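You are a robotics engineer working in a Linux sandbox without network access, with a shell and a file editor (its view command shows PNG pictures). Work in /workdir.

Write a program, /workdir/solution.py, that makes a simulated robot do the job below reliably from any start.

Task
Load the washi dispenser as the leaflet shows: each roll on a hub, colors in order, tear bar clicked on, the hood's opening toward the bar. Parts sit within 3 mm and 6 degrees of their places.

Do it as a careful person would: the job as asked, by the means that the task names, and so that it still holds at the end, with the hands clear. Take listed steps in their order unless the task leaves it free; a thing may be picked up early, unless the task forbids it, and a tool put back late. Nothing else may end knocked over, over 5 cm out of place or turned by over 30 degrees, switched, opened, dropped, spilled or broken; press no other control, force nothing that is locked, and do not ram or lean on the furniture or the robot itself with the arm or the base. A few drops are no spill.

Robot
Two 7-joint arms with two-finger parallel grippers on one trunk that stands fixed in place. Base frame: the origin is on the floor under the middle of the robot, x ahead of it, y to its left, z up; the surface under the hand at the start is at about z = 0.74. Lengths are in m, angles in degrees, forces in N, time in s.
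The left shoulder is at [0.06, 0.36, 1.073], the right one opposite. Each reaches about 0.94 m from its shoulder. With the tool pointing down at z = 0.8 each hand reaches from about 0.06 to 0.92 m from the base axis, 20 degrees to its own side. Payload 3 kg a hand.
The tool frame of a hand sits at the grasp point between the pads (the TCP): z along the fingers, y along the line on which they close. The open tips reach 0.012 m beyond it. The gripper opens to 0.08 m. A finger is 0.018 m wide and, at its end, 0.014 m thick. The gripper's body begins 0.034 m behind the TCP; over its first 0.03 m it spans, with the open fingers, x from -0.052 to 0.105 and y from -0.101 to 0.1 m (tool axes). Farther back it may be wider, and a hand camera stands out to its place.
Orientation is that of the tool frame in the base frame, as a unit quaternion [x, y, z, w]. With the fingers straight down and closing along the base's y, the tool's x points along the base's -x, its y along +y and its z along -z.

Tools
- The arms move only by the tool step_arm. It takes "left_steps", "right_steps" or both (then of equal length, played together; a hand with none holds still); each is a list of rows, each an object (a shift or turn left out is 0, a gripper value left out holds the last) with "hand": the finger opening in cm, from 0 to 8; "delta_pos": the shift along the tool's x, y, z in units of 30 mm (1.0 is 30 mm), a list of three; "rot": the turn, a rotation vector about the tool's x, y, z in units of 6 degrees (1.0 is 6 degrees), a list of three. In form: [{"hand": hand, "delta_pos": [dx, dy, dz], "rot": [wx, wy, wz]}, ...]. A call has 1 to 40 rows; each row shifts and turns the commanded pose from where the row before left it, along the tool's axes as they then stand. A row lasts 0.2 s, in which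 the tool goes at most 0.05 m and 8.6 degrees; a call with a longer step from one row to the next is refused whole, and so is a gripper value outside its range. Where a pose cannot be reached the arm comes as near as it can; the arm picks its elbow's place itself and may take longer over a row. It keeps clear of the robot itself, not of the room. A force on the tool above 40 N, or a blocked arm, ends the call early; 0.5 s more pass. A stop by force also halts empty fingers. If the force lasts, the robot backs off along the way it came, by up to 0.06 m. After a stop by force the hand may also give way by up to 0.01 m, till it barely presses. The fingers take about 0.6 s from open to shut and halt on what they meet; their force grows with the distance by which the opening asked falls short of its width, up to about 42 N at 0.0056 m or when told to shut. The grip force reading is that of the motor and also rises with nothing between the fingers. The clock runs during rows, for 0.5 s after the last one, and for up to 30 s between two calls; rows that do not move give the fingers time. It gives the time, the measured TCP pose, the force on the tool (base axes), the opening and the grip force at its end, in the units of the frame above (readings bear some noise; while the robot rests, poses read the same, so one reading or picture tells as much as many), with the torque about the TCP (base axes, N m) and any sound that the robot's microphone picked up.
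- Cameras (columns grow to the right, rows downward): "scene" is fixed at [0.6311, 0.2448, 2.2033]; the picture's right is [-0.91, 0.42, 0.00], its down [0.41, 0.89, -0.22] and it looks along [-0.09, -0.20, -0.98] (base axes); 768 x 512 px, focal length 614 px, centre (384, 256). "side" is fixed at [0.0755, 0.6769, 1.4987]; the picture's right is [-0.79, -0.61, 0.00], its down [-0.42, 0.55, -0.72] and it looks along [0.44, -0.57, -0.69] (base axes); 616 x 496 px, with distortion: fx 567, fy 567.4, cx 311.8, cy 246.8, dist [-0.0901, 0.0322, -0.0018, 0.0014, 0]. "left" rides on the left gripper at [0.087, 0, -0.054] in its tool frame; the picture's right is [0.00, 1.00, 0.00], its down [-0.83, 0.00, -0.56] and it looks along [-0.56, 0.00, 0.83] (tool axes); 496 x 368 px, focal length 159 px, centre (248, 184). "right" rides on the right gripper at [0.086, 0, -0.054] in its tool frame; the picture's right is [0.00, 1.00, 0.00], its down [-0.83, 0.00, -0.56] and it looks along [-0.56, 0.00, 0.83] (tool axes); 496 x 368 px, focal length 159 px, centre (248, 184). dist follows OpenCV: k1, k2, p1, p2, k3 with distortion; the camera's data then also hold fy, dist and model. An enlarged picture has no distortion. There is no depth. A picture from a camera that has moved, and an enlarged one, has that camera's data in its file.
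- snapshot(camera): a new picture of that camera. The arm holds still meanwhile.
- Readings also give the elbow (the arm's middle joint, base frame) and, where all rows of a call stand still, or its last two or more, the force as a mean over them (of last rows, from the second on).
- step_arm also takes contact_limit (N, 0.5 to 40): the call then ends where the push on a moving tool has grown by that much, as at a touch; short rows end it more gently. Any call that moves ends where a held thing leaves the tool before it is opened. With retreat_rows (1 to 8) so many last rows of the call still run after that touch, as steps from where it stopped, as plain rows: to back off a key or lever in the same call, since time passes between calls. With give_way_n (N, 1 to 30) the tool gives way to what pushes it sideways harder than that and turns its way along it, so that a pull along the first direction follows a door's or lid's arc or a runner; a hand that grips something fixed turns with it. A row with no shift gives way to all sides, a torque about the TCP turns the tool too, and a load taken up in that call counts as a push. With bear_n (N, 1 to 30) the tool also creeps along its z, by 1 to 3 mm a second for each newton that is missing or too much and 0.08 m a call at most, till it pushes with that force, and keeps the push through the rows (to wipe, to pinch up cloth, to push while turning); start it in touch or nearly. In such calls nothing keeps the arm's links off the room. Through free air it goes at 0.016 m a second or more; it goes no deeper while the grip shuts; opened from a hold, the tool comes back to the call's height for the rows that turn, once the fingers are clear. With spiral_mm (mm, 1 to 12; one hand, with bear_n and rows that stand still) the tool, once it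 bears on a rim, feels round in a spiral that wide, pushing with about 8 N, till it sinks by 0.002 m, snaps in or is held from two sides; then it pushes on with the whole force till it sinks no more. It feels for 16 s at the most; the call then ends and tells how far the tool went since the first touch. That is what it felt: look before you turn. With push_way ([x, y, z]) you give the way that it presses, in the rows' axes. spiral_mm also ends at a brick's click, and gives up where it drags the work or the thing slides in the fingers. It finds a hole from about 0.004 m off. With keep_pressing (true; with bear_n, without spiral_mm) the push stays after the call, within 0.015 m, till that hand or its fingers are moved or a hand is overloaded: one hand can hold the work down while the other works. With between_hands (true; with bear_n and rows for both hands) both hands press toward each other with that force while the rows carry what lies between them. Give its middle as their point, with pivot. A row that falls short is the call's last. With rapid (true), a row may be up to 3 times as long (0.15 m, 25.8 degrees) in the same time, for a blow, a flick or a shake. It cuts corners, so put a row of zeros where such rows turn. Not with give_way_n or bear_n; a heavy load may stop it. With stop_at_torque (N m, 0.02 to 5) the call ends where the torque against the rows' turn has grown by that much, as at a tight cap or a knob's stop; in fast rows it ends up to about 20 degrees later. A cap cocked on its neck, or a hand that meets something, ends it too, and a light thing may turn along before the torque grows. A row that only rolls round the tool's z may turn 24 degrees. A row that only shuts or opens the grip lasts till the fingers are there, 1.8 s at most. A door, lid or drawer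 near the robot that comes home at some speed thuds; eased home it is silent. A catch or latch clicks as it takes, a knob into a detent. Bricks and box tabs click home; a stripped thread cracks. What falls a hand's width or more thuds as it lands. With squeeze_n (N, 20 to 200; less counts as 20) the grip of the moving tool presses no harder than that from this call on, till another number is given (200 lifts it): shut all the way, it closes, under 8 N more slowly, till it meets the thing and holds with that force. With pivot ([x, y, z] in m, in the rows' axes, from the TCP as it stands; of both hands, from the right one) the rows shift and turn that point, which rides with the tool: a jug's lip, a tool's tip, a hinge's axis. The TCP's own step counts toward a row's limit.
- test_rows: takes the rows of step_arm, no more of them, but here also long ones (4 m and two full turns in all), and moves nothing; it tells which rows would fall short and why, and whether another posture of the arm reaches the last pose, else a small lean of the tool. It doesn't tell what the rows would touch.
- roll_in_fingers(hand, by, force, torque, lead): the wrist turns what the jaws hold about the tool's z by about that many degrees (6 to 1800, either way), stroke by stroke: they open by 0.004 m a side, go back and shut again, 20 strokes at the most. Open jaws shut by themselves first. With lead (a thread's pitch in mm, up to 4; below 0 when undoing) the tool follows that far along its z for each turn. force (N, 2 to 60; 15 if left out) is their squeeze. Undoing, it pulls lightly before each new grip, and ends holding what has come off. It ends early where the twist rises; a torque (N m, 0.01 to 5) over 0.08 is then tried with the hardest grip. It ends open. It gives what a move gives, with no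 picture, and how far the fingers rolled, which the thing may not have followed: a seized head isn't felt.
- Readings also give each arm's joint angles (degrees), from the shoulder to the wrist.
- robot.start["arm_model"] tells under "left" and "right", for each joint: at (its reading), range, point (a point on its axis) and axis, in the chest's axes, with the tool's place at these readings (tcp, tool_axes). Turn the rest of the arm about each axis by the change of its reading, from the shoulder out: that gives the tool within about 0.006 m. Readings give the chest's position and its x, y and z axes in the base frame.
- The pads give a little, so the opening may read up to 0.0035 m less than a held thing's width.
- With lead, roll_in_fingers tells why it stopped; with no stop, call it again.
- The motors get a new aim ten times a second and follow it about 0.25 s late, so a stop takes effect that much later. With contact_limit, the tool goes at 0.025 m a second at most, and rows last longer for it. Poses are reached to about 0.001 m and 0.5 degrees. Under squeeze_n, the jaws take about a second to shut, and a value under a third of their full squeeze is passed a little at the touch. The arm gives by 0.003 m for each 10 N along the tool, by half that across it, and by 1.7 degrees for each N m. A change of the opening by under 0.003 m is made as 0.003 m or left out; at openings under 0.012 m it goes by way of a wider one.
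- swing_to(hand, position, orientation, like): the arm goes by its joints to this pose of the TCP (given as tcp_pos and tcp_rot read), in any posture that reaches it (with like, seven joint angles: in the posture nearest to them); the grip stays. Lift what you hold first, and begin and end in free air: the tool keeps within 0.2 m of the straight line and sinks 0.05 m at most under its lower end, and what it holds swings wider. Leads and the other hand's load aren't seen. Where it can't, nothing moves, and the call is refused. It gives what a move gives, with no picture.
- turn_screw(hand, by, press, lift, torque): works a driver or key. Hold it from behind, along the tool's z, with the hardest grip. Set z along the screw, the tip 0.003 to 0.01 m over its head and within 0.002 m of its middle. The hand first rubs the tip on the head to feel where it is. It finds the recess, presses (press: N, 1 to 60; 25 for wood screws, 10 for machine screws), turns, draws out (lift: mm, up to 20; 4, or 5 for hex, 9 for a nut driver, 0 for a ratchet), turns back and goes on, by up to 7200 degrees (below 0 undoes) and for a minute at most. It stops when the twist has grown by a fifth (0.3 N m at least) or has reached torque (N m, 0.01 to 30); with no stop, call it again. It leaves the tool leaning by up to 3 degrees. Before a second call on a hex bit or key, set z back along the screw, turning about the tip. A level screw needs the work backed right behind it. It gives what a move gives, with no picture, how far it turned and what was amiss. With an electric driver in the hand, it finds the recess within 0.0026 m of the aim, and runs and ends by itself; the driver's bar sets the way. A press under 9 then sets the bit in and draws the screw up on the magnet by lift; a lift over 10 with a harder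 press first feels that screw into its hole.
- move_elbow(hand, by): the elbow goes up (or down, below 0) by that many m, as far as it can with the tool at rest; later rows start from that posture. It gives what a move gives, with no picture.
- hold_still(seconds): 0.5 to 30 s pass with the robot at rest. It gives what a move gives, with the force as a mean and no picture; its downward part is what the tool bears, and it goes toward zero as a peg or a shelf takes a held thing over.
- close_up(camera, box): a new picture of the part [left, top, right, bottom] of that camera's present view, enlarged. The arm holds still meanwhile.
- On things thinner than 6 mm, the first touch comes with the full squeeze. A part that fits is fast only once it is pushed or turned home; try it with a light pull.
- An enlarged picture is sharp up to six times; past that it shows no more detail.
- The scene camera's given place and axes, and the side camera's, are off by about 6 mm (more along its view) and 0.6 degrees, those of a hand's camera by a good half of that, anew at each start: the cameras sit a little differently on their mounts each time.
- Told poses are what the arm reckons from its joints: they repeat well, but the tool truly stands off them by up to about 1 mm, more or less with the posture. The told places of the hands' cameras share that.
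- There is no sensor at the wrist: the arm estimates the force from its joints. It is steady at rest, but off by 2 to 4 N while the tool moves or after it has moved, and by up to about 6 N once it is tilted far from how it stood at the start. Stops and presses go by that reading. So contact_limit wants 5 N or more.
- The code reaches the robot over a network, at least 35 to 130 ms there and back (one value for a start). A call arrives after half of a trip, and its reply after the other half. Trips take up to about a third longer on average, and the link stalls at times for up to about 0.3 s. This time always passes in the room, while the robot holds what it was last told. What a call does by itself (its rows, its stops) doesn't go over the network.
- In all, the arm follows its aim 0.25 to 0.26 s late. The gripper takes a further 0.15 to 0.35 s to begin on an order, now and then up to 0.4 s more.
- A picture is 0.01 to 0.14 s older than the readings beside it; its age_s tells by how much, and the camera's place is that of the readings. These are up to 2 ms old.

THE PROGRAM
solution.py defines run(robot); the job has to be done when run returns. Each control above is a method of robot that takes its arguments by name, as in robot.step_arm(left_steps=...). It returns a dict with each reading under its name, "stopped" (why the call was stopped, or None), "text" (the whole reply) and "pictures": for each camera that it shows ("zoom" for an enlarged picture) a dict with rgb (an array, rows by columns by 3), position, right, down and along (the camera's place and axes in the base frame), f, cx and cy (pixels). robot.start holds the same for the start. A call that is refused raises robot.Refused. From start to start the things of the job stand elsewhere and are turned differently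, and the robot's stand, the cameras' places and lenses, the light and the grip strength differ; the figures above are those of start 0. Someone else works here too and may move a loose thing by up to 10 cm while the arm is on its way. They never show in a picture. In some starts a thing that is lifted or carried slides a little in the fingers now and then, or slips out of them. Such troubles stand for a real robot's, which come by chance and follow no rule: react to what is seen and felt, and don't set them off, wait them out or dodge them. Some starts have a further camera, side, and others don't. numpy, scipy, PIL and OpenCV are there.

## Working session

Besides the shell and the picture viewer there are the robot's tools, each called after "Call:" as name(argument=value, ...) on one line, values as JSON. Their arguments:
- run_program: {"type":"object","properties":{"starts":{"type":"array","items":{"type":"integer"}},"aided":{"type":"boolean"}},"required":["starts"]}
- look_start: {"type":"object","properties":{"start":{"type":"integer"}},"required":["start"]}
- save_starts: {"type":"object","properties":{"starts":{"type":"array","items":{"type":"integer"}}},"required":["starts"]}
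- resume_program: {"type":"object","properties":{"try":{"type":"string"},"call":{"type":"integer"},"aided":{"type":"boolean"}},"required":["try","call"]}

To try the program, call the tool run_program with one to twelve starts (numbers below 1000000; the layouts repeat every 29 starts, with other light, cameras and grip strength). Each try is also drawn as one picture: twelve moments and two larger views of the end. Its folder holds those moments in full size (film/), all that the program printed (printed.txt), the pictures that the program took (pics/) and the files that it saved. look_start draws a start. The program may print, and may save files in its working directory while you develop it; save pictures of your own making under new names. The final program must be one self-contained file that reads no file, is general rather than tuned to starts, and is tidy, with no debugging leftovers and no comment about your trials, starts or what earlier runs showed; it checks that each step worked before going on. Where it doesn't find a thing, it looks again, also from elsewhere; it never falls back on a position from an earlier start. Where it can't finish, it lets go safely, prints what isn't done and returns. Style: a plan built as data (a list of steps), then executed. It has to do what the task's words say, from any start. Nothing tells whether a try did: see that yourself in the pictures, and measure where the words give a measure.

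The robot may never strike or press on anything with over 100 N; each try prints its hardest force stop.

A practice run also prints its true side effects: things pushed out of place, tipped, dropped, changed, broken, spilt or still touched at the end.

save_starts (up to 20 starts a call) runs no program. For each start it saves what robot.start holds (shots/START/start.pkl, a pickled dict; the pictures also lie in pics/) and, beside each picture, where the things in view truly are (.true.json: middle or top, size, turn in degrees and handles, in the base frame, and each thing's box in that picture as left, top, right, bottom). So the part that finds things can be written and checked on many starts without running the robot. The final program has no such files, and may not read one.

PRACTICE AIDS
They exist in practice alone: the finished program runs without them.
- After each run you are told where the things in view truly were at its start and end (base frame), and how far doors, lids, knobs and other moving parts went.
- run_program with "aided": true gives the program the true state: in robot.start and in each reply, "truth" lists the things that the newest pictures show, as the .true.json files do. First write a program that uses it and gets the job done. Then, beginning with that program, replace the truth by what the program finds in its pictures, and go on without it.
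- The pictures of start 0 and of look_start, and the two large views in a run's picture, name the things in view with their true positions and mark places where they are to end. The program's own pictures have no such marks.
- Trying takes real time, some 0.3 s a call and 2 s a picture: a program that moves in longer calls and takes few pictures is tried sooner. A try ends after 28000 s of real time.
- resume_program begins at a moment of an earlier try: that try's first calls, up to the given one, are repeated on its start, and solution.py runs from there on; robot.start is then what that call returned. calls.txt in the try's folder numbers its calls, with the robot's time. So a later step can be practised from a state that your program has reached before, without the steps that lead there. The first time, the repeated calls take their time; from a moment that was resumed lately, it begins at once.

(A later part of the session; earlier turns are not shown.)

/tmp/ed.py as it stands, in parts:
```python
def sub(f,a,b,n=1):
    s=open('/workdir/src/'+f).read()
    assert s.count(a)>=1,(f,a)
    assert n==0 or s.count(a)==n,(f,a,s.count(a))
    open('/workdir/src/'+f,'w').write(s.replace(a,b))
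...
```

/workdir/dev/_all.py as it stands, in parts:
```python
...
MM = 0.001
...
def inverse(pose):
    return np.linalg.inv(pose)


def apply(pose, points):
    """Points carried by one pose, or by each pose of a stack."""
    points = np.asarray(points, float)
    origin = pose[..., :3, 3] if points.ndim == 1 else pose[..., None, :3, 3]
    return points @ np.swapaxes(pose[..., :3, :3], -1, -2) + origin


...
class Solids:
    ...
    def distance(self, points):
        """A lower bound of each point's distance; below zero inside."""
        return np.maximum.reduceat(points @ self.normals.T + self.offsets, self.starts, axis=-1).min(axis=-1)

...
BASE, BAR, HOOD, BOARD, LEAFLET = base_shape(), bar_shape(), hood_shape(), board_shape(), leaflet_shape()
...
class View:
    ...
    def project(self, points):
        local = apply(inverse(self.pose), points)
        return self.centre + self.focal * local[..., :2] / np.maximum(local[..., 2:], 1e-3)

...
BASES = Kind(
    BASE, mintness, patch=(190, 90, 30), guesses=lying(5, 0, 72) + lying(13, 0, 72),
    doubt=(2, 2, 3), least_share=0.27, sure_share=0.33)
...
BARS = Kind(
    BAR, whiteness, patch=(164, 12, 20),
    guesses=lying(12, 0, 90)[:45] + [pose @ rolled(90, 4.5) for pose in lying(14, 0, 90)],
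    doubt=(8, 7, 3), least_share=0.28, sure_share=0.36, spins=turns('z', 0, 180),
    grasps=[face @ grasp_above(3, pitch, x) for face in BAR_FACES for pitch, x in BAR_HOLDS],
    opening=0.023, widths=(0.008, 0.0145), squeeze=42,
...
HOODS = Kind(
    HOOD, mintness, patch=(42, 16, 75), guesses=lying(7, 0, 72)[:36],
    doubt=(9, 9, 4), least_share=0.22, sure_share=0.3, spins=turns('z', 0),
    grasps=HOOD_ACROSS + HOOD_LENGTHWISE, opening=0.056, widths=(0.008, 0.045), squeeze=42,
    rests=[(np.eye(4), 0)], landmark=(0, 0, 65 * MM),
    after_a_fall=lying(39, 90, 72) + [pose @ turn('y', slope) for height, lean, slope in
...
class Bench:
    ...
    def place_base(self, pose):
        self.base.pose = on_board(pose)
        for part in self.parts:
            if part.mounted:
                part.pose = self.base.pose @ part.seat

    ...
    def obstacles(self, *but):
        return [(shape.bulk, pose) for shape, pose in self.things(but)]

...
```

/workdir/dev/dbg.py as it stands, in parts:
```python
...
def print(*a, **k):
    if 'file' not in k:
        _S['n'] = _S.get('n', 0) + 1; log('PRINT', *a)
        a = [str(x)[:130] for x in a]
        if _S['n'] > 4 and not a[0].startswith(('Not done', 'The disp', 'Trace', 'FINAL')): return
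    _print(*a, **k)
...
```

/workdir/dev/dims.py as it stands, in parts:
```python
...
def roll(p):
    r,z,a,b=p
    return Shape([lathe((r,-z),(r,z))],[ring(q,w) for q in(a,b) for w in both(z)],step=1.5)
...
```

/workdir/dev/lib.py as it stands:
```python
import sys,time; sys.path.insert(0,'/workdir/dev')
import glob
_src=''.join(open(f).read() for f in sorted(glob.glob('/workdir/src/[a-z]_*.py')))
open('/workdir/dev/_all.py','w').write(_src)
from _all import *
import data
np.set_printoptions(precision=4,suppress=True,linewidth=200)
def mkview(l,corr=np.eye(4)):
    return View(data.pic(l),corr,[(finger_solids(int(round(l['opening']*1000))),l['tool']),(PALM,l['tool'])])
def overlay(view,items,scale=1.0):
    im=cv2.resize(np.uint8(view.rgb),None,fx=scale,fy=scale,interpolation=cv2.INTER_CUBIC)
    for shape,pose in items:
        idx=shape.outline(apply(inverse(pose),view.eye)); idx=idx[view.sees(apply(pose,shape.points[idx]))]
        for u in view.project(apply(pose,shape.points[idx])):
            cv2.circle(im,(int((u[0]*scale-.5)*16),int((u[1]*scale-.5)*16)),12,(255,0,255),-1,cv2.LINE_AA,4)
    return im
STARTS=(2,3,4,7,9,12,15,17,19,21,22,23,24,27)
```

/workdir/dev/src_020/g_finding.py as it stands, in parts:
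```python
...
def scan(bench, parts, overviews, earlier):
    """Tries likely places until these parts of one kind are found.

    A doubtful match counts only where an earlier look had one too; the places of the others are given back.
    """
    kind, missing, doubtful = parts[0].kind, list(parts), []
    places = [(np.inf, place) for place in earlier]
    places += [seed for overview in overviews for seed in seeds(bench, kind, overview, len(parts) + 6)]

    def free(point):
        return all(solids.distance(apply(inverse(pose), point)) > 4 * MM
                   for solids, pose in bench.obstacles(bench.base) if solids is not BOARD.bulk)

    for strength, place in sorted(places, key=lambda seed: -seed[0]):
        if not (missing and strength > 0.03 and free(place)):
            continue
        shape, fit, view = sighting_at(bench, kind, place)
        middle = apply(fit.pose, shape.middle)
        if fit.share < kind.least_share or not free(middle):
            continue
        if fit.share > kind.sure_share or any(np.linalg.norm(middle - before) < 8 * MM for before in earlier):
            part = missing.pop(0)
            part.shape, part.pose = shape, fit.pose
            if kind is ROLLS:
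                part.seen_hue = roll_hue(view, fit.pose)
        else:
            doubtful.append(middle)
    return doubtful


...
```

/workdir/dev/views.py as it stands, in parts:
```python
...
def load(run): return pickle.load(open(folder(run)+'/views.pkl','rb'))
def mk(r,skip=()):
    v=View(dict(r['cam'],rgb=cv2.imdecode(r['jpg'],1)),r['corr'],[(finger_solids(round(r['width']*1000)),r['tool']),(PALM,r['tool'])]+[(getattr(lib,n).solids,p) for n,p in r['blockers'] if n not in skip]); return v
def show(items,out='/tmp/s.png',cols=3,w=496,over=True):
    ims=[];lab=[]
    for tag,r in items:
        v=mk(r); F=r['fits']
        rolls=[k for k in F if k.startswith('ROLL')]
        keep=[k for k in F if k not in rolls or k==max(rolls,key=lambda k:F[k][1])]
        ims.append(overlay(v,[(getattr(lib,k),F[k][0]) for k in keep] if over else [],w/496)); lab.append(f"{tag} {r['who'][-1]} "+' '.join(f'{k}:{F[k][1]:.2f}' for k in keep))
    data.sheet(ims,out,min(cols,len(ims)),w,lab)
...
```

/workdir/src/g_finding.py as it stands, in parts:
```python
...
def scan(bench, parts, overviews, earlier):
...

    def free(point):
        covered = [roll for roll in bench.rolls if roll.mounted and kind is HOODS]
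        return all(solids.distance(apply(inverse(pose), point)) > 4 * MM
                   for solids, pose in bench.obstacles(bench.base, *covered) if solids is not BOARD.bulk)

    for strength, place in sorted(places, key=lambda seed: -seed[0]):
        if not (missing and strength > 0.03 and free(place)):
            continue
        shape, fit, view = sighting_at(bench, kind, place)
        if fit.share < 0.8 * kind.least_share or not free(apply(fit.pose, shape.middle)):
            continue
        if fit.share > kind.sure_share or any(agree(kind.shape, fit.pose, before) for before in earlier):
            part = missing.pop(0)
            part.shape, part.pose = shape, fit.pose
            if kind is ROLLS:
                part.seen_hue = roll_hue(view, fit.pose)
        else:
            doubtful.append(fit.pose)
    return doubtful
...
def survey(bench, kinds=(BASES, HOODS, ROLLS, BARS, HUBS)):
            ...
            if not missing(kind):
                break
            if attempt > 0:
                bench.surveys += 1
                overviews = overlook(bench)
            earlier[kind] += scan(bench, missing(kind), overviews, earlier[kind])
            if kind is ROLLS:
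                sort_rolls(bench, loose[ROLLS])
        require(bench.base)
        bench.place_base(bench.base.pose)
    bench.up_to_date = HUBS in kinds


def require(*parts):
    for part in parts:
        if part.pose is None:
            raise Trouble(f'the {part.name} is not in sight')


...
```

Call:
run_program(starts=[85,86,87,88,90,92,93,94], aided=true)

```text
start 85: the program ran to its end; ended at 1195 s after 875 calls; force stops 0; side effects: none; picture: runs/029_start85/film.png
truly, at the start (base frame, m): dispenser base middle [0.612, 0.05, 0.773], turned -90.0 degrees; tape hub middle [0.778, -0.142, 0.755], turned -92.0 degrees; wide washi roll middle [0.49, 0.406, 0.757], turned -86.0 degrees; tape hub middle [0.562, -0.291, 0.763], turned 12.0 degrees; wide washi roll middle [0.516, 0.321, 0.757], turned -150.0 degrees; tape hub middle [0.483, -0.361, 0.755], turned 13.0 degrees; wide washi roll middle [0.641, 0.211, 0.757], turned 141.0 degrees; tape hub middle [0.481, -0.033, 0.763], turned 31.0 degrees; wide washi roll middle [0.469, 0.085, 0.757], turned 9.0 degrees; tape hub middle [0.462, -0.188, 0.763], turned -31.0 degrees; wide washi roll middle [0.714, 0.124, 0.757], turned 32.0 degrees; dispenser hood middle [0.755, 0.365, 0.783], turned -163.0 degrees; tear bar middle [0.648, -0.22, 0.762], turned -62.0 degrees; dispenser board middle [0.6, 0.05, 0.749], turned -90.0 degrees
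truly, at the end (base frame, m): dispenser base middle [0.608, 0.05, 0.773], turned -91.0 degrees; tape hub middle [0.615, -0.015, 0.789], turned -1.0 degrees; wide washi roll middle [0.618, 0.113, 0.788], turned 179.0 degrees; tape hub middle [0.617, 0.049, 0.789], turned 179.0 degrees; wide washi roll middle [0.617, 0.081, 0.788], turned -1.0 degrees; tape hub middle [0.616, 0.017, 0.789], turned 179.0 degrees; wide washi roll middle [0.617, 0.049, 0.788], turned -1.0 degrees; tape hub middle [0.618, 0.114, 0.789], turned 179.0 degrees; wide washi roll middle [0.616, 0.017, 0.788], turned -1.0 degrees; tape hub middle [0.617, 0.081, 0.789], turned 179.0 degrees; wide washi roll middle [0.615, -0.015, 0.788], turned 179.0 degrees; dispenser hood middle [0.616, 0.049, 0.797], turned -91.0 degrees; tear bar middle [0.571, 0.05, 0.781], turned -91.0 degrees; burnisher middle [0.485, -0.64, 0.752], turned -86.0 degrees; caddy middle [0.635, -0.68, 0.757], turned -90.0 degrees
put a hub into roll 3: the hub is not where it was
click the tear bar on: practice drop
click the tear bar on: the tear bar is not where it was
click the tear bar on: the tear bar is not where it was
The dispenser is loaded.

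start 86: the program ran to its end; ended at 1016 s after 751 calls; force stops 0; side effects: none; picture: runs/029_start86/film.png
truly, at the start (base frame, m): dispenser base middle [0.652, -0.073, 0.773], turned -89.0 degrees; tape hub middle [0.739, 0.026, 0.763], turned 104.0 degrees; wide washi roll middle [0.778, -0.073, 0.757], turned -22.0 degrees; tape hub middle [0.539, -0.421, 0.763], turned 90.0 degrees; wide washi roll middle [0.484, -0.091, 0.755], turned 12.0 degrees; tape hub middle [0.669, -0.404, 0.763], turned 87.0 degrees; wide washi roll middle [0.57, 0.169, 0.757], turned 58.0 degrees; tape hub middle [0.632, -0.243, 0.763], turned 96.0 degrees; wide washi roll middle [0.522, 0.269, 0.757], turned -57.0 degrees; tape hub middle [0.507, -0.36, 0.763], turned 48.0 degrees; wide washi roll middle [0.569, -0.144, 0.757], turned -173.0 degrees; dispenser hood middle [0.78, 0.287, 0.781], turned 138.0 degrees; tear bar middle [0.757, -0.373, 0.755], turned -78.0 degrees; dispenser board middle [0.64, -0.073, 0.749], turned -89.0 degrees
truly, at the end (base frame, m): dispenser base middle [0.652, -0.074, 0.773], turned -90.0 degrees; tape hub middle [0.659, -0.04, 0.789], turned -179.0 degrees; wide washi roll middle [0.66, -0.01, 0.788], turned 0.0 degrees; tape hub middle [0.66, -0.106, 0.789], turned -179.0 degrees; wide washi roll middle [0.659, -0.041, 0.788], turned 1.0 degrees; tape hub middle [0.66, -0.009, 0.789], turned -180.0 degrees; wide washi roll middle [0.66, -0.074, 0.788], turned -180.0 degrees; tape hub middle [0.66, -0.139, 0.789], turned 1.0 degrees; wide washi roll middle [0.66, -0.107, 0.788], turned 1.0 degrees; tape hub middle [0.66, -0.074, 0.789], turned 0.0 degrees; wide washi roll middle [0.659, -0.139, 0.788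], turned 1.0 degrees; dispenser hood middle [0.66, -0.074, 0.797], turned -90.0 degrees; tear bar middle [0.615, -0.074, 0.781], turned -90.0 degrees; burnisher middle [0.535, -0.79, 0.752], turned -86.0 degrees; caddy middle [0.685, -0.83, 0.757], turned -90.0 degrees
click the tear bar on: practice drop
put the hood on: practice drop
put the hood on: practice drop
The dispenser is loaded.

start 87: the program ran to its end; ended at 1999 s after 1549 calls; force stops 0; side effects: none; picture: runs/029_start87/film.png
truly, at the start (base frame, m): dispenser base middle [0.509, 0.015, 0.773], turned 153.0 degrees; tape hub middle [0.518, 0.221, 0.763], turned 37.0 degrees; wide washi roll middle [0.453, 0.153, 0.757], turned 3.0 degrees; tape hub middle [0.429, -0.326, 0.763], turned -22.0 degrees; wide washi roll middle [0.443, 0.322, 0.757], turned -46.0 degrees; tape hub middle [0.655, -0.189, 0.763], turned 115.0 degrees; wide washi roll middle [0.664, 0.243, 0.757], turned 114.0 degrees; tape hub middle [0.55, -0.106, 0.763], turned -123.0 degrees; wide washi roll middle [0.421, 0.399, 0.757], turned 2.0 degrees; tape hub middle [0.487, -0.342, 0.754], turned 74.0 degrees; wide washi roll middle [0.487, 0.433, 0.756], turned 12.0 degrees; dispenser hood middle [0.704, 0.358, 0.783], turned 16.0 degrees; tear bar middle [0.609, -0.287, 0.755], turned 174.0 degrees; dispenser board middle [0.553, 0.049, 0.749], turned -89.0 degrees; dispenser leaflet middle [0.864, 0.051, 0.873], turned -87.0 degrees
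truly, at the end (base frame, m): dispenser base middle [0.509, 0.014, 0.773], turned 152.0 degrees; tape hub middle [0.535, -0.008, 0.789], turned 62.0 degrees; wide washi roll middle [0.563, -0.023, 0.788], turned 62.0 degrees; tape hub middle [0.477, 0.023, 0.789], turned -118.0 degrees; wide washi roll middle [0.534, -0.008, 0.788], turned 62.0 degrees; tape hub middle [0.563, -0.023, 0.789], turned 62.0 degrees; wide washi roll middle [0.505, 0.008, 0.788], turned -118.0 degrees; tape hub middle [0.505, 0.007, 0.789], turned -118.0 degrees; wide washi roll middle [0.477, 0.023, 0.788], turned -118.0 degrees; tape hub middle [0.447, 0.037, 0.789], turned -118.0 degrees; wide washi roll middle [0.447, 0.038, 0.788], turned 62.0 degrees; dispenser hood middle [0.716, 0.134, 0.781], turned 108.0 degrees; tear bar middle [0.527, 0.047, 0.781], turned -28.0 degrees; caddy middle [0.585, -0.68, 0.757], turned -90.0 degrees; burnisher middle [0.435, -0.64, 0.752], turned -86.0 degrees
click the tear bar on: practice drop
click the tear bar on: the hands have no place to meet
click the tear bar on: the hands have no place to meet
put the hood on: practice drop
Not done: put the hood on

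start 88: the program ran to its end; ended at 1106 s after 785 calls; force stops 0; side effects: none; picture: runs/029_start88/film.png
truly, at the start (base frame, m): dispenser base middle [0.484, 0.036, 0.773], turned 175.0 degrees; tape hub middle [0.634, 0.075, 0.763], turned -39.0 degrees; wide washi roll middle [0.507, 0.232, 0.757], turned -70.0 degrees; tape hub middle [0.533, -0.265, 0.763], turned -103.0 degrees; wide washi roll middle [0.372, 0.358, 0.757], turned -94.0 degrees; tape hub middle [0.37, -0.345, 0.754], turned -54.0 degrees; wide washi roll middle [0.667, 0.178, 0.753], turned 81.0 degrees; tape hub middle [0.633, -0.005, 0.763], turned 53.0 degrees; wide washi roll middle [0.488, 0.408, 0.757], turned -68.0 degrees; tape hub middle [0.399, -0.295, 0.763], turned 79.0 degrees; wide washi roll middle [0.342, 0.217, 0.755], turned -48.0 degrees; dispenser hood middle [0.59, 0.295, 0.785], turned -90.0 degrees; tear bar middle [0.605, -0.218, 0.76], turned -85.0 degrees; dispenser leaflet middle [0.809, 0.037, 0.873], turned -88.0 degrees; dispenser board middle [0.5, 0.05, 0.749], turned -90.0 degrees
truly, at the end (base frame, m): dispenser base middle [0.484, 0.036, 0.773], turned 175.0 degrees; tape hub middle [0.547, 0.023, 0.789], turned 85.0 degrees; wide washi roll middle [0.547, 0.023, 0.788], turned 85.0 degrees; tape hub middle [0.483, 0.028, 0.789], turned 85.0 degrees; wide washi roll middle [0.514, 0.026, 0.788], turned -95.0 degrees; tape hub middle [0.451, 0.031, 0.789], turned 85.0 degrees; wide washi roll middle [0.482, 0.028, 0.788], turned -95.0 degrees; tape hub middle [0.515, 0.026, 0.789], turned 85.0 degrees; wide washi roll middle [0.45, 0.031, 0.788], turned -96.0 degrees; tape hub middle [0.418, 0.034, 0.789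], turned -95.0 degrees; wide washi roll middle [0.417, 0.034, 0.788], turned 85.0 degrees; dispenser hood middle [0.483, 0.028, 0.797], turned 175.0 degrees; tear bar middle [0.487, 0.073, 0.781], turned -5.0 degrees; caddy middle [0.535, -0.68, 0.757], turned -90.0 degrees; burnisher middle [0.385, -0.64, 0.752], turned -86.0 degrees
click the tear bar on: practice drop
put the hood on: practice drop
put the hood on: practice drop
The dispenser is loaded.

start 90: the program ran to its end; ended at 1041 s after 785 calls; force stops 0; side effects: none; picture: runs/029_start90/film.png
truly, at the start (base frame, m): dispenser base middle [0.475, -0.162, 0.773], turned -174.0 degrees; tape hub middle [0.617, -0.258, 0.763], turned -174.0 degrees; wide washi roll middle [0.54, 0.112, 0.757], turned -133.0 degrees; tape hub middle [0.533, -0.449, 0.763], turned -141.0 degrees; wide washi roll middle [0.345, 0.082, 0.756], turned -37.0 degrees; tape hub middle [0.439, -0.507, 0.755], turned -131.0 degrees; wide washi roll middle [0.367, -0.027, 0.757], turned -176.0 degrees; tape hub middle [0.317, -0.306, 0.754], turned -88.0 degrees; wide washi roll middle [0.385, 0.232, 0.757], turned 89.0 degrees; tape hub middle [0.442, -0.372, 0.763], turned -151.0 degrees; wide washi roll middle [0.655, 0.104, 0.756], turned -48.0 degrees; dispenser hood middle [0.522, 0.267, 0.785], turned 163.0 degrees; tear bar middle [0.381, -0.492, 0.756], turned -100.0 degrees; dispenser board middle [0.5, -0.1, 0.749], turned -90.0 degrees; dispenser leaflet middle [0.812, -0.114, 0.873], turned -92.0 degrees; burnisher middle [0.385, -0.79, 0.752], turned -86.0 degrees
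truly, at the end (base frame, m): dispenser base middle [0.476, -0.163, 0.773], turned -175.0 degrees; tape hub middle [0.541, -0.165, 0.789], turned -85.0 degrees; wide washi roll middle [0.54, -0.165, 0.788], turned 95.0 degrees; tape hub middle [0.508, -0.167, 0.789], turned 96.0 degrees; wide washi roll middle [0.508, -0.167, 0.788], turned 96.0 degrees; tape hub middle [0.444, -0.173, 0.789], turned -84.0 degrees; wide washi roll middle [0.475, -0.171, 0.788], turned 96.0 degrees; tape hub middle [0.411, -0.177, 0.789], turned 95.0 degrees; wide washi roll middle [0.443, -0.173, 0.788], turned -84.0 degrees; tape hub middle [0.476, -0.171, 0.789], turned -84.0 degrees; wide washi roll middle [0.411, -0.177, 0.788], turned 95.0 degrees; dispenser hood middle [0.476, -0.17, 0.797], turned -175.0 degrees; tear bar middle [0.472, -0.126, 0.781], turned 5.0 degrees; caddy middle [0.535, -0.83, 0.757], turned -90.0 degrees; burnisher middle [0.385, -0.79, 0.752], turned -86.0 degrees
click the tear bar on: practice drop
put the hood on: practice drop
put the hood on: practice drop
The dispenser is loaded.

start 92: the program ran to its end; ended at 1215 s after 894 calls; force stops 0; side effects: none; picture: runs/029_start92/film.png
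truly, at the start (base frame, m): dispenser base middle [0.606, 0.162, 0.773], turned 103.0 degrees; tape hub middle [0.478, 0.105, 0.763], turned -46.0 degrees; wide washi roll middle [0.441, 0.348, 0.755], turned 10.0 degrees; tape hub middle [0.731, -0.127, 0.763], turned 95.0 degrees; wide washi roll middle [0.763, 0.2, 0.754], turned 2.0 degrees; tape hub middle [0.481, -0.296, 0.754], turned 103.0 degrees; wide washi roll middle [0.484, 0.18, 0.757], turned -18.0 degrees; tape hub middle [0.487, -0.113, 0.763], turned -12.0 degrees; wide washi roll middle [0.562, 0.354, 0.757], turned -171.0 degrees; tape hub middle [0.581, -0.257, 0.763], turned -132.0 degrees; wide washi roll middle [0.571, 0.443, 0.757], turned 104.0 degrees; dispenser hood middle [0.716, 0.386, 0.785], turned 59.0 degrees; tear bar middle [0.68, -0.145, 0.763], turned -90.0 degrees; dispenser board middle [0.6, 0.1, 0.749], turned -90.0 degrees; dispenser leaflet middle [0.916, 0.115, 0.873], turned -89.0 degrees
truly, at the end (base frame, m): dispenser base middle [0.606, 0.162, 0.773], turned 103.0 degrees; tape hub middle [0.612, 0.098, 0.789], turned -167.0 degrees; wide washi roll middle [0.612, 0.098, 0.788], turned -167.0 degrees; tape hub middle [0.605, 0.128, 0.789], turned -168.0 degrees; wide washi roll middle [0.606, 0.126, 0.788], turned -167.0 degrees; tape hub middle [0.59, 0.193, 0.789], turned -167.0 degrees; wide washi roll middle [0.598, 0.16, 0.788], turned -168.0 degrees; tape hub middle [0.584, 0.223, 0.789], turned 13.0 degrees; wide washi roll middle [0.59, 0.193, 0.788], turned 13.0 degrees; tape hub middle [0.599, 0.161, 0.789], turned 12.0 degrees; wide washi roll middle [0.584, 0.221, 0.788], turned -168.0 degrees; dispenser hood middle [0.575, 0.24, 0.809], turned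 102.0 degrees; tear bar middle [0.642, 0.17, 0.781], turned -77.0 degrees; burnisher middle [0.485, -0.59, 0.752], turned -86.0 degrees; caddy middle [0.635, -0.63, 0.757], turned -90.0 degrees
click the tear bar on: practice drop
put the hood on: practice drop
find the parts: the base is not in sight
find the parts: the base is not in sight
Not done: find the parts; put the hood on

start 93: the program ran to its end; ended at 1866 s after 1371 calls; force stops 0; side effects: none; picture: runs/029_start93/film.png
truly, at the start (base frame, m): dispenser base middle [0.615, 0.025, 0.773], turned -79.0 degrees; tape hub middle [0.674, -0.193, 0.763], turned -172.0 degrees; wide washi roll middle [0.456, -0.11, 0.757], turned 20.0 degrees; tape hub middle [0.52, -0.393, 0.763], turned 13.0 degrees; wide washi roll middle [0.456, 0.196, 0.757], turned -46.0 degrees; tape hub middle [0.482, -0.291, 0.763], turned -29.0 degrees; wide washi roll middle [0.465, 0.014, 0.757], turned -51.0 degrees; tape hub middle [0.598, -0.183, 0.763], turned -27.0 degrees; wide washi roll middle [0.579, 0.349, 0.757], turned -24.0 degrees; tape hub middle [0.462, -0.238, 0.763], turned 165.0 degrees; wide washi roll middle [0.499, 0.332, 0.757], turned -131.0 degrees; dispenser hood middle [0.668, 0.232, 0.785], turned -89.0 degrees; tear bar middle [0.643, -0.322, 0.762], turned -122.0 degrees; dispenser board middle [0.581, -0.014, 0.749], turned -89.0 degrees; dispenser leaflet middle [0.899, -0.121, 0.873], turned -91.0 degrees; burnisher middle [0.485, -0.69, 0.752], turned -86.0 degrees
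truly, at the end (base frame, m): dispenser base middle [0.615, 0.025, 0.773], turned -79.0 degrees; tape hub middle [0.617, 0.058, 0.789], turned 11.0 degrees; wide washi roll middle [0.611, 0.089, 0.788], turned 11.0 degrees; tape hub middle [0.623, 0.026, 0.789], turned 10.0 degrees; wide washi roll middle [0.617, 0.058, 0.788], turned 11.0 degrees; tape hub middle [0.63, -0.006, 0.789], turned 11.0 degrees; wide washi roll middle [0.623, 0.025, 0.788], turned -170.0 degrees; tape hub middle [0.611, 0.09, 0.789], turned -169.0 degrees; wide washi roll middle [0.63, -0.006, 0.788], turned 11.0 degrees; tape hub middle [0.635, -0.038, 0.789], turned -169.0 degrees; wide washi roll middle [0.635, -0.039, 0.788], turned 11.0 degrees; dispenser hood middle [0.763, 0.106, 0.778], turned -111.0 degrees; tear bar middle [0.579, 0.018, 0.781], turned -79.0 degrees; burnisher middle [0.485, -0.69, 0.752], turned -86.0 degrees; caddy middle [0.635, -0.73, 0.757], turned -90.0 degrees
click the tear bar on: practice drop
put the hood on: practice drop
put the hood on: practice drop
put the hood on: the hood is not where it was
Not done: put the hood on

start 94: the program ran to its end; ended at 1670 s after 1177 calls; force stops 0; side effects: none; picture: runs/029_start94/film.png
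truly, at the start (base frame, m): dispenser base middle [0.56, 0.027, 0.773], turned 130.0 degrees; tape hub middle [0.491, -0.197, 0.763], turned -157.0 degrees; wide washi roll middle [0.705, 0.011, 0.757], turned 25.0 degrees; tape hub middle [0.504, -0.395, 0.755], turned 6.0 degrees; wide washi roll middle [0.517, 0.246, 0.757], turned 11.0 degrees; tape hub middle [0.647, -0.307, 0.763], turned 126.0 degrees; wide washi roll middle [0.548, 0.388, 0.757], turned 97.0 degrees; tape hub middle [0.598, -0.125, 0.763], turned 26.0 degrees; wide washi roll middle [0.604, 0.203, 0.757], turned 161.0 degrees; tape hub middle [0.53, -0.272, 0.763], turned -63.0 degrees; wide washi roll middle [0.458, 0.351, 0.754], turned 116.0 degrees; dispenser hood middle [0.736, 0.335, 0.784], turned -21.0 degrees; tear bar middle [0.698, -0.235, 0.763], turned -90.0 degrees; dispenser board middle [0.62, 0.011, 0.749], turned -90.0 degrees
truly, at the end (base frame, m): dispenser base middle [0.56, 0.027, 0.773], turned 130.0 degrees; tape hub middle [0.596, -0.027, 0.789], turned -140.0 degrees; wide washi roll middle [0.595, -0.027, 0.788], turned 40.0 degrees; tape hub middle [0.512, 0.072, 0.789], turned -140.0 degrees; wide washi roll middle [0.575, -0.002, 0.788], turned -140.0 degrees; tape hub middle [0.575, -0.002, 0.789], turned -140.0 degrees; wide washi roll middle [0.553, 0.023, 0.788], turned 40.0 degrees; tape hub middle [0.553, 0.022, 0.789], turned 40.0 degrees; wide washi roll middle [0.532, 0.047, 0.788], turned -141.0 degrees; tape hub middle [0.532, 0.047, 0.789], turned -140.0 degrees; wide washi roll middle [0.512, 0.073, 0.788], turned -140.0 degrees; dispenser hood middle [0.736, 0.335, 0.784], turned -21.0 degrees; tear bar middle [0.621, -0.011, 0.778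], turned -72.0 degrees; burnisher middle [0.485, -0.69, 0.752], turned -86.0 degrees; caddy middle [0.635, -0.73, 0.757], turned -90.0 degrees
click the tear bar on: practice drop
click the tear bar on: no hand can get at the tear bar
click the tear bar on: no hand can get at the tear bar
click the tear bar on: the tear bar is not where it was
Not done: click the tear bar on; put the hood on
```

```bash
cd /workdir; f() { grep -v -E "unwind|test_rows|^        |travel [lr] |  ! |withdraw|STOP" runs/029_start$1/log.txt; }; for s in 87 93; do echo == $s; f $s | tac | sed '/DROPPED hood/q' | tac | head -26 | cut -c1-150; done; echo == 92; grep -v -E "unwind|test_rows|travel [lr] " runs/029_start92/log.txt | sed -n '/DROPPED hood/,$p' | head -12 | cut -c1-150; echo == 94; f 94 | sed -n '/DROPPED/,$p' | head -16 | cut -c1-150
```

```text
== 87
 1058 c781 v167    DROPPED hood (0.490,-0.027,0.894)
 1058 c781 v167  PRINT put the hood on: practice drop
 1180 c900 v272  survey 
 1180 c900 v272  > put_hood_on hood
 1180 c900 v272  PRINT put the hood on: the hood is not in sight
 1266 c959 v323  survey 
 1266 c959 v323  > put_hood_on hood
 1307 c967 v325  PRINT put the hood on: the hood is not where it was
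 1320 c986 v338  survey 
 1320 c986 v338  > put_hood_on hood
 1346 c994 v340  PRINT put the hood on: the hood is not where it was
 1357 c1013 v355  survey 
 1357 c1013 v355  > put_hood_on hood
 1384 c1021 v357  PRINT put the hood on: the hood is not where it was
 1395 c1032 v364  survey 
 1395 c1032 v364  > put_hood_on hood
 1415 c1040 v366  PRINT put the hood on: the hood is not where it was
 1501 c1137 v449  survey 
 1501 c1137 v449  > put_hood_on hood
 1501 c1137 v449  PRINT put the hood on: the hood is not in sight
 1616 c1254 v554  survey 
 1616 c1254 v554  > put_hood_on hood
 1616 c1254 v554  PRINT put the hood on: the hood is not in sight
 1745 c1361 v649  survey 
 1745 c1361 v649  > put_hood_on hood
 1745 c1361 v649  PRINT put the hood on: the hood is not in sight
== 93
  825 c622 v134    DROPPED hood (0.703,0.047,0.877)
  825 c622 v134  PRINT put the hood on: practice drop
  923 c701 v199  survey 
  923 c701 v199  > put_hood_on hood
  974 c709 v201  PRINT put the hood on: the hood is not where it was
 1080 c796 v274  survey 
 1080 c796 v274  > put_hood_on hood
 1080 c796 v274  PRINT put the hood on: the hood is not in sight
 1182 c881 v347  survey 
 1182 c881 v347  > put_hood_on hood
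 1182 c881 v347  PRINT put the hood on: the hood is not in sight
 1288 c948 v402  survey 
 1288 c948 v402  > put_hood_on hood
 1288 c948 v402  PRINT put the hood on: the hood is not in sight
 1383 c1037 v479  survey 
 1383 c1037 v479  > put_hood_on hood
 1383 c1037 v479  PRINT put the hood on: the hood is not in sight
 1484 c1116 v546  survey 
 1484 c1116 v546  > put_hood_on hood
 1484 c1116 v546  PRINT put the hood on: the hood is not in sight
 1582 c1183 v601  survey 
 1582 c1183 v601  > put_hood_on hood
 1582 c1183 v601  PRINT put the hood on: the hood is not in sight
 1665 c1258 v664  survey 
 1665 c1258 v664  > put_hood_on hood
 1665 c1258 v664  PRINT put the hood on: the hood is not in sight
== 92
  816 c645 v131    DROPPED hood (0.534,0.142,0.894)
  816 c645 v131    ! travel practice drop HOOD:0.43
  816 c645 v131   ! put_hood_on practice drop HOOD:0.43
  816 c645 v131  PRINT put the hood on: practice drop
  816 c645 v131  > withdraw
  901 c710 v182   ! survey the base is not in sight BASE:0.10
  901 c710 v182  PRINT find the parts: the base is not in sight
  901 c710 v182  > withdraw
 1007 c770 v230   ! survey the base is not in sight BASE:0.13
 1007 c770 v230  PRINT find the parts: the base is not in sight
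 1007 c770 v230  > withdraw
 1103 c830 v278   ! survey the base is not in sight BASE:0.09
== 94
  684 c517 v109    DROPPED tear bar (0.609,0.070,0.813)
  684 c517 v109  PRINT click the tear bar on: practice drop
  752 c568 v150  survey 
  752 c568 v150  > click_bar tear bar
  772 c577 v152   examine BAR:0.37 tear bar BAR (0.588,0.051,0.769) t178 y129.8 err(-33.1,61.8,-9.4) T109 Y-72.0 holes 0.85 [4s]
  772 c577 v152   > turn_bar_over tear bar
  772 c577 v152    choose none
  772 c577 v152    > ferry
  772 c577 v152     choose none
  772 c577 v152     choose none
  772 c577 v152     > drag_clear tear bar
  772 c577 v152  PRINT click the tear bar on: no hand can get at the tear bar
  786 c590 v159  survey 
  786 c590 v159  > click_bar tear bar
  808 c598 v161   examine BAR:0.32 tear bar BAR (0.588,0.051,0.771) t1 y-50.2 err(-33.2,61.8,-6.6) T109 Y-72.0 holes 0.87 [5s]
  808 c598 v161   choose none
```

```bash
cd /workdir; cat > /tmp/t.py <<'EOF'
import sys; sys.path.insert(0,'/workdir/dev')
from views import *
items=[]
for s,v0,key in (87,167,'hood'),(93,134,'hood'),(92,131,'hood'),(94,109,'bar'):
    V=load(f'029_start{s}')
    T=[t for r in V[v0:v0+3] for t in r['truth'] if key in t['name']][0]; print(s,np.round(T['centre'],3),T['tilt'],T['yaw'])
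    # views in which the part is nearest to the picture's centre
    def off(r):
        v=mk(r); return np.linalg.norm(v.project(np.array(T['centre']))-v.size/2)+ (300 if r['who'][-1]=='overlook' else 0)
    idx=sorted(range(v0,min(v0+70,len(V))),key=lambda i:off(V[i]))[:3]
    items+=[(f'{s}:{i+1}',V[i]) for i in idx]
show(items,cols=3,w=496,over=True)
EOF
python /tmp/t.py
```

```text
87 [0.716 0.134 0.781] 138 108.0
93 [0.763 0.106 0.778] 157 -111.0
92 [0.575 0.24  0.809] 16 102.0
94 [ 0.621 -0.011  0.778] 109 -72.0
```

View /tmp/s.png

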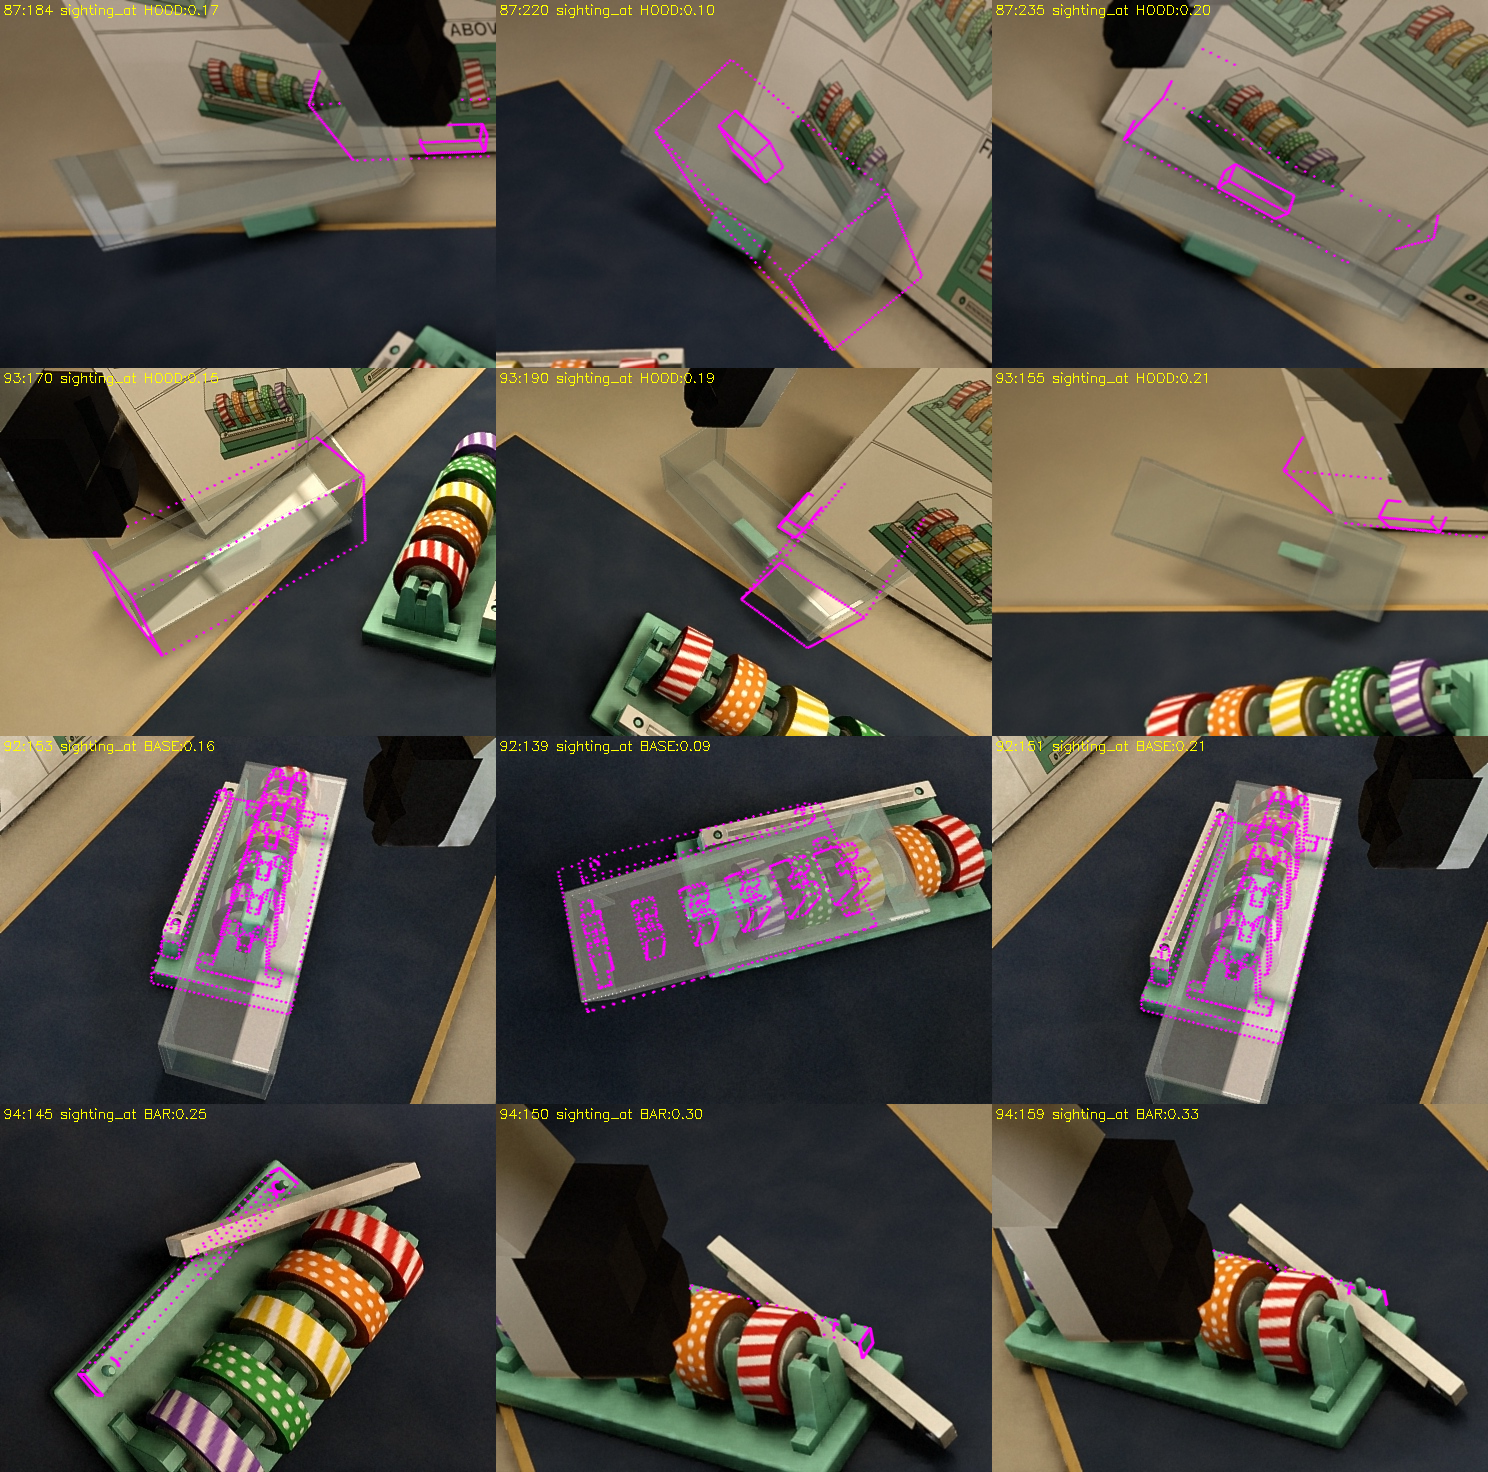

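```bash
cd /workdir; cat > /tmp/t.py <<'EOF'
import sys; sys.path.insert(0,'/workdir/dev')
from views import *
for run,v0 in ('029_start92',131),('028_start86',197),('028_start87',170):
  V=load(run); out=[]
  for i in range(v0,min(v0+150,len(V))):
    r=V[i]
    if 'BASE' in r['fits'] and r['who'][-1]=='sighting_at':
        T=[t for t in r['truth'] if 'base' in t['name']]
        if T:
            e=np.linalg.norm(apply(r['fits']['BASE'][0],BASE.middle)-T[0]['centre'])*1000
            if e<12 or r['fits']['BASE'][1]>0.17: out.append((i+1,round(float(r['fits']['BASE'][1]),2),round(e)))
  print(run,out)
EOF
python /tmp/t.py; grep -E "! |PRINT" runs/029_start87/log.txt | head -8 | cut -c1-150;  grep -B8 "hands have no place to meet" runs/029_start87/log.txt | grep -v -E "test_rows|^        " | head -10 | cut -c1-170
```

```text
029_start92 [(134, 0.14, 3), (135, 0.13, 5), (136, 0.13, 2), (140, 0.14, 1), (141, 0.13, 1), (146, 0.14, 4), (151, 0.21, 5), (152, 0.11, 10), (153, 0.16, 4), (161, 0.18, 3), (165, 0.19, 5), (168, 0.16, 8), (169, 0.15, 10), (172, 0.13, 4), (173, 0.14, 9), (185, 0.15, 3), (188, 0.13, 4), (189, 0.12, 5), (191, 0.12, 6), (201, 0.15, 1), (202, 0.13, 3), (206, 0.15, 2), (207, 0.15, 4), (212, 0.14, 3), (217, 0.14, 9), (218, 0.16, 3), (227, 0.18, 2), (229, 0.17, 3), (233, 0.14, 9), (234, 0.16, 4), (243, 0.17, 4), (246, 0.2, 5), (249, 0.16, 9), (253, 0.13, 6), (255, 0.12, 7), (265, 0.14, 2), (266, 0.12, 2), (270, 0.15, 1), (271, 0.14, 4), (276, 0.12, 1), (281, 0.14, 2)]
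028_start86 [(200, 0.25, 4), (287, 0.36, 1)]
028_start87 [(173, 0.24, 2), (212, 0.13, 5), (217, 0.18, 2), (222, 0.1, 9), (229, 0.14, 1), (230, 0.17, 2), (231, 0.11, 4), (232, 0.26, 1), (269, 0.14, 4), (275, 0.13, 8), (286, 0.26, 1)]
  662 c528 v108    ! travel practice drop BAR:0.55
  662 c528 v108   ! click_bar practice drop BAR:0.55
  662 c528 v108  PRINT click the tear bar on: practice drop
  724 c568 v120     ! hand_over the hands have no place to meet BAR:0.46
  724 c568 v120    ! turn_bar_over the hands have no place to meet BAR:0.46
  724 c568 v120   ! click_bar the hands have no place to meet BAR:0.46
  724 c568 v120  PRINT click the tear bar on: the hands have no place to meet
  794 c612 v132     ! hand_over the hands have no place to meet BAR:0.48
  703 c554 v119     unwind right (20,1,-46,121,1,58,-27)
  705 c555 v119     unwind right (20,1,-46,121,1,58,-27)
  707 c556 v119     unwind right (20,1,-46,121,1,58,-27)
  714 c558 v119    travel l (0.604,-0.126,0.822) yaw166 lean6 J(16,55,33,83,-29,49,-139)
  714 c559 v120    inspect BAR:0.46 tear bar BAR (0.543,-0.117,0.755) t84 y-13.8 err(-0.7,-0.3,0.1) T90 Y166.0
  714 c559 v120    choose tear bar left cost 3.2 (0.602,-0.129,0.765) yaw166 lean6
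  719 c563 v120    feel short 0.6
  724 c568 v120    > hand_over left
  724 c568 v120     ! hand_over the hands have no place to meet BAR:0.46
  724 c568 v120    ! turn_bar_over the hands have no place to meet BAR:0.46
```

```bash
cd /workdir; cat > /tmp/e.py <<'EOF'
import sys; sys.path.insert(0,'/workdir/dev')
from ed import *
sub('g_finding.py', """    def free(point):
        covered = [roll for roll in bench.rolls if roll.mounted and kind is HOODS]
        return all(solids.distance(apply(inverse(pose), point)) > 4 * MM
                   for solids, pose in bench.obstacles(bench.base, *covered) if solids is not BOARD.bulk)
""", """    def free(point):
        covered = [roll for roll in bench.rolls if roll.mounted and kind is HOODS]
        return all(solids.distance(apply(inverse(pose), point)) > 4 * MM
                   for solids, pose in bench.obstacles(bench.base, *covered) if solids is not BOARD.bulk)

    def is_the_rail(point):
        return kind is BARS and BASE.solids.distance(apply(inverse(bench.base.pose), point)) < 2 * MM
""")
sub('g_finding.py', """        if fit.share < 0.8 * kind.least_share or not free(apply(fit.pose, shape.middle)):
""", """        middle = apply(fit.pose, shape.middle)
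        if fit.share < 0.8 * kind.least_share or not free(middle) or is_the_rail(middle):
""")
sub('g_finding.py', """        require(bench.base)
        bench.place_base(bench.base.pose)
    bench.up_to_date""", """        if bench.base.pose is None and bench.bar.mounted:  # it hardly shows under a fallen hood
            bench.base.pose = earlier[BASES][0]
        require(bench.base)
        bench.place_base(bench.base.pose)
    bench.up_to_date""")
EOF
python /tmp/e.py; dev/build.sh; cat dev/sum.py
```

```text
2110 solution.py
import sys,re,glob
for f in sorted(glob.glob(f'/workdir/runs/{sys.argv[1]}*/log.txt')):
    L=open(f).read().split('\n'); name=f.split('/')[-2]
    print(name, [l.split()[0]+'s '+l.split()[-1] for l in L if 'END cpu' in l], 'ferry',sum('> ferry' in l for l in L),'unwind',sum('unwind' in l for l in L),'stops',sum('STOP' in l for l in L))
    n=0
    for i,l in enumerate(L):
        if ('PRINT' in l and 'is loaded' not in l) or 'Traceback' in l or 'confirm_mounted False' in l or 'other arm' in l:
            n+=1
            if n<=int(sys.argv[2]) if len(sys.argv)>2 else n<=5 or 'Not done' in l or 'loaded' in l: print('   ',i+1,re.sub(r'\s+',' ',l)[:170])
    E=[re.search(r'(\(.*?\))',l).group(1) for l in L if 'confirm_mounted True' in l and '(' in l]
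    if E and max(abs(float(x)) for e in E for x in e[1:-1].split(','))>2: print('    seats',*E)
    T='\n'.join(L); h=re.findall(r'printed_hues (\S+)',T); print('    hues',*h,re.findall(r'roll \d .* h(-?\d+)',T)[:5],'hood',*re.findall(r'examine .*hood HOOD.* Y\S+ (\(\S+\))',T)[-1:],*re.findall(r'confirm_mounted True .*hood.* (dY\S+)',T))
```

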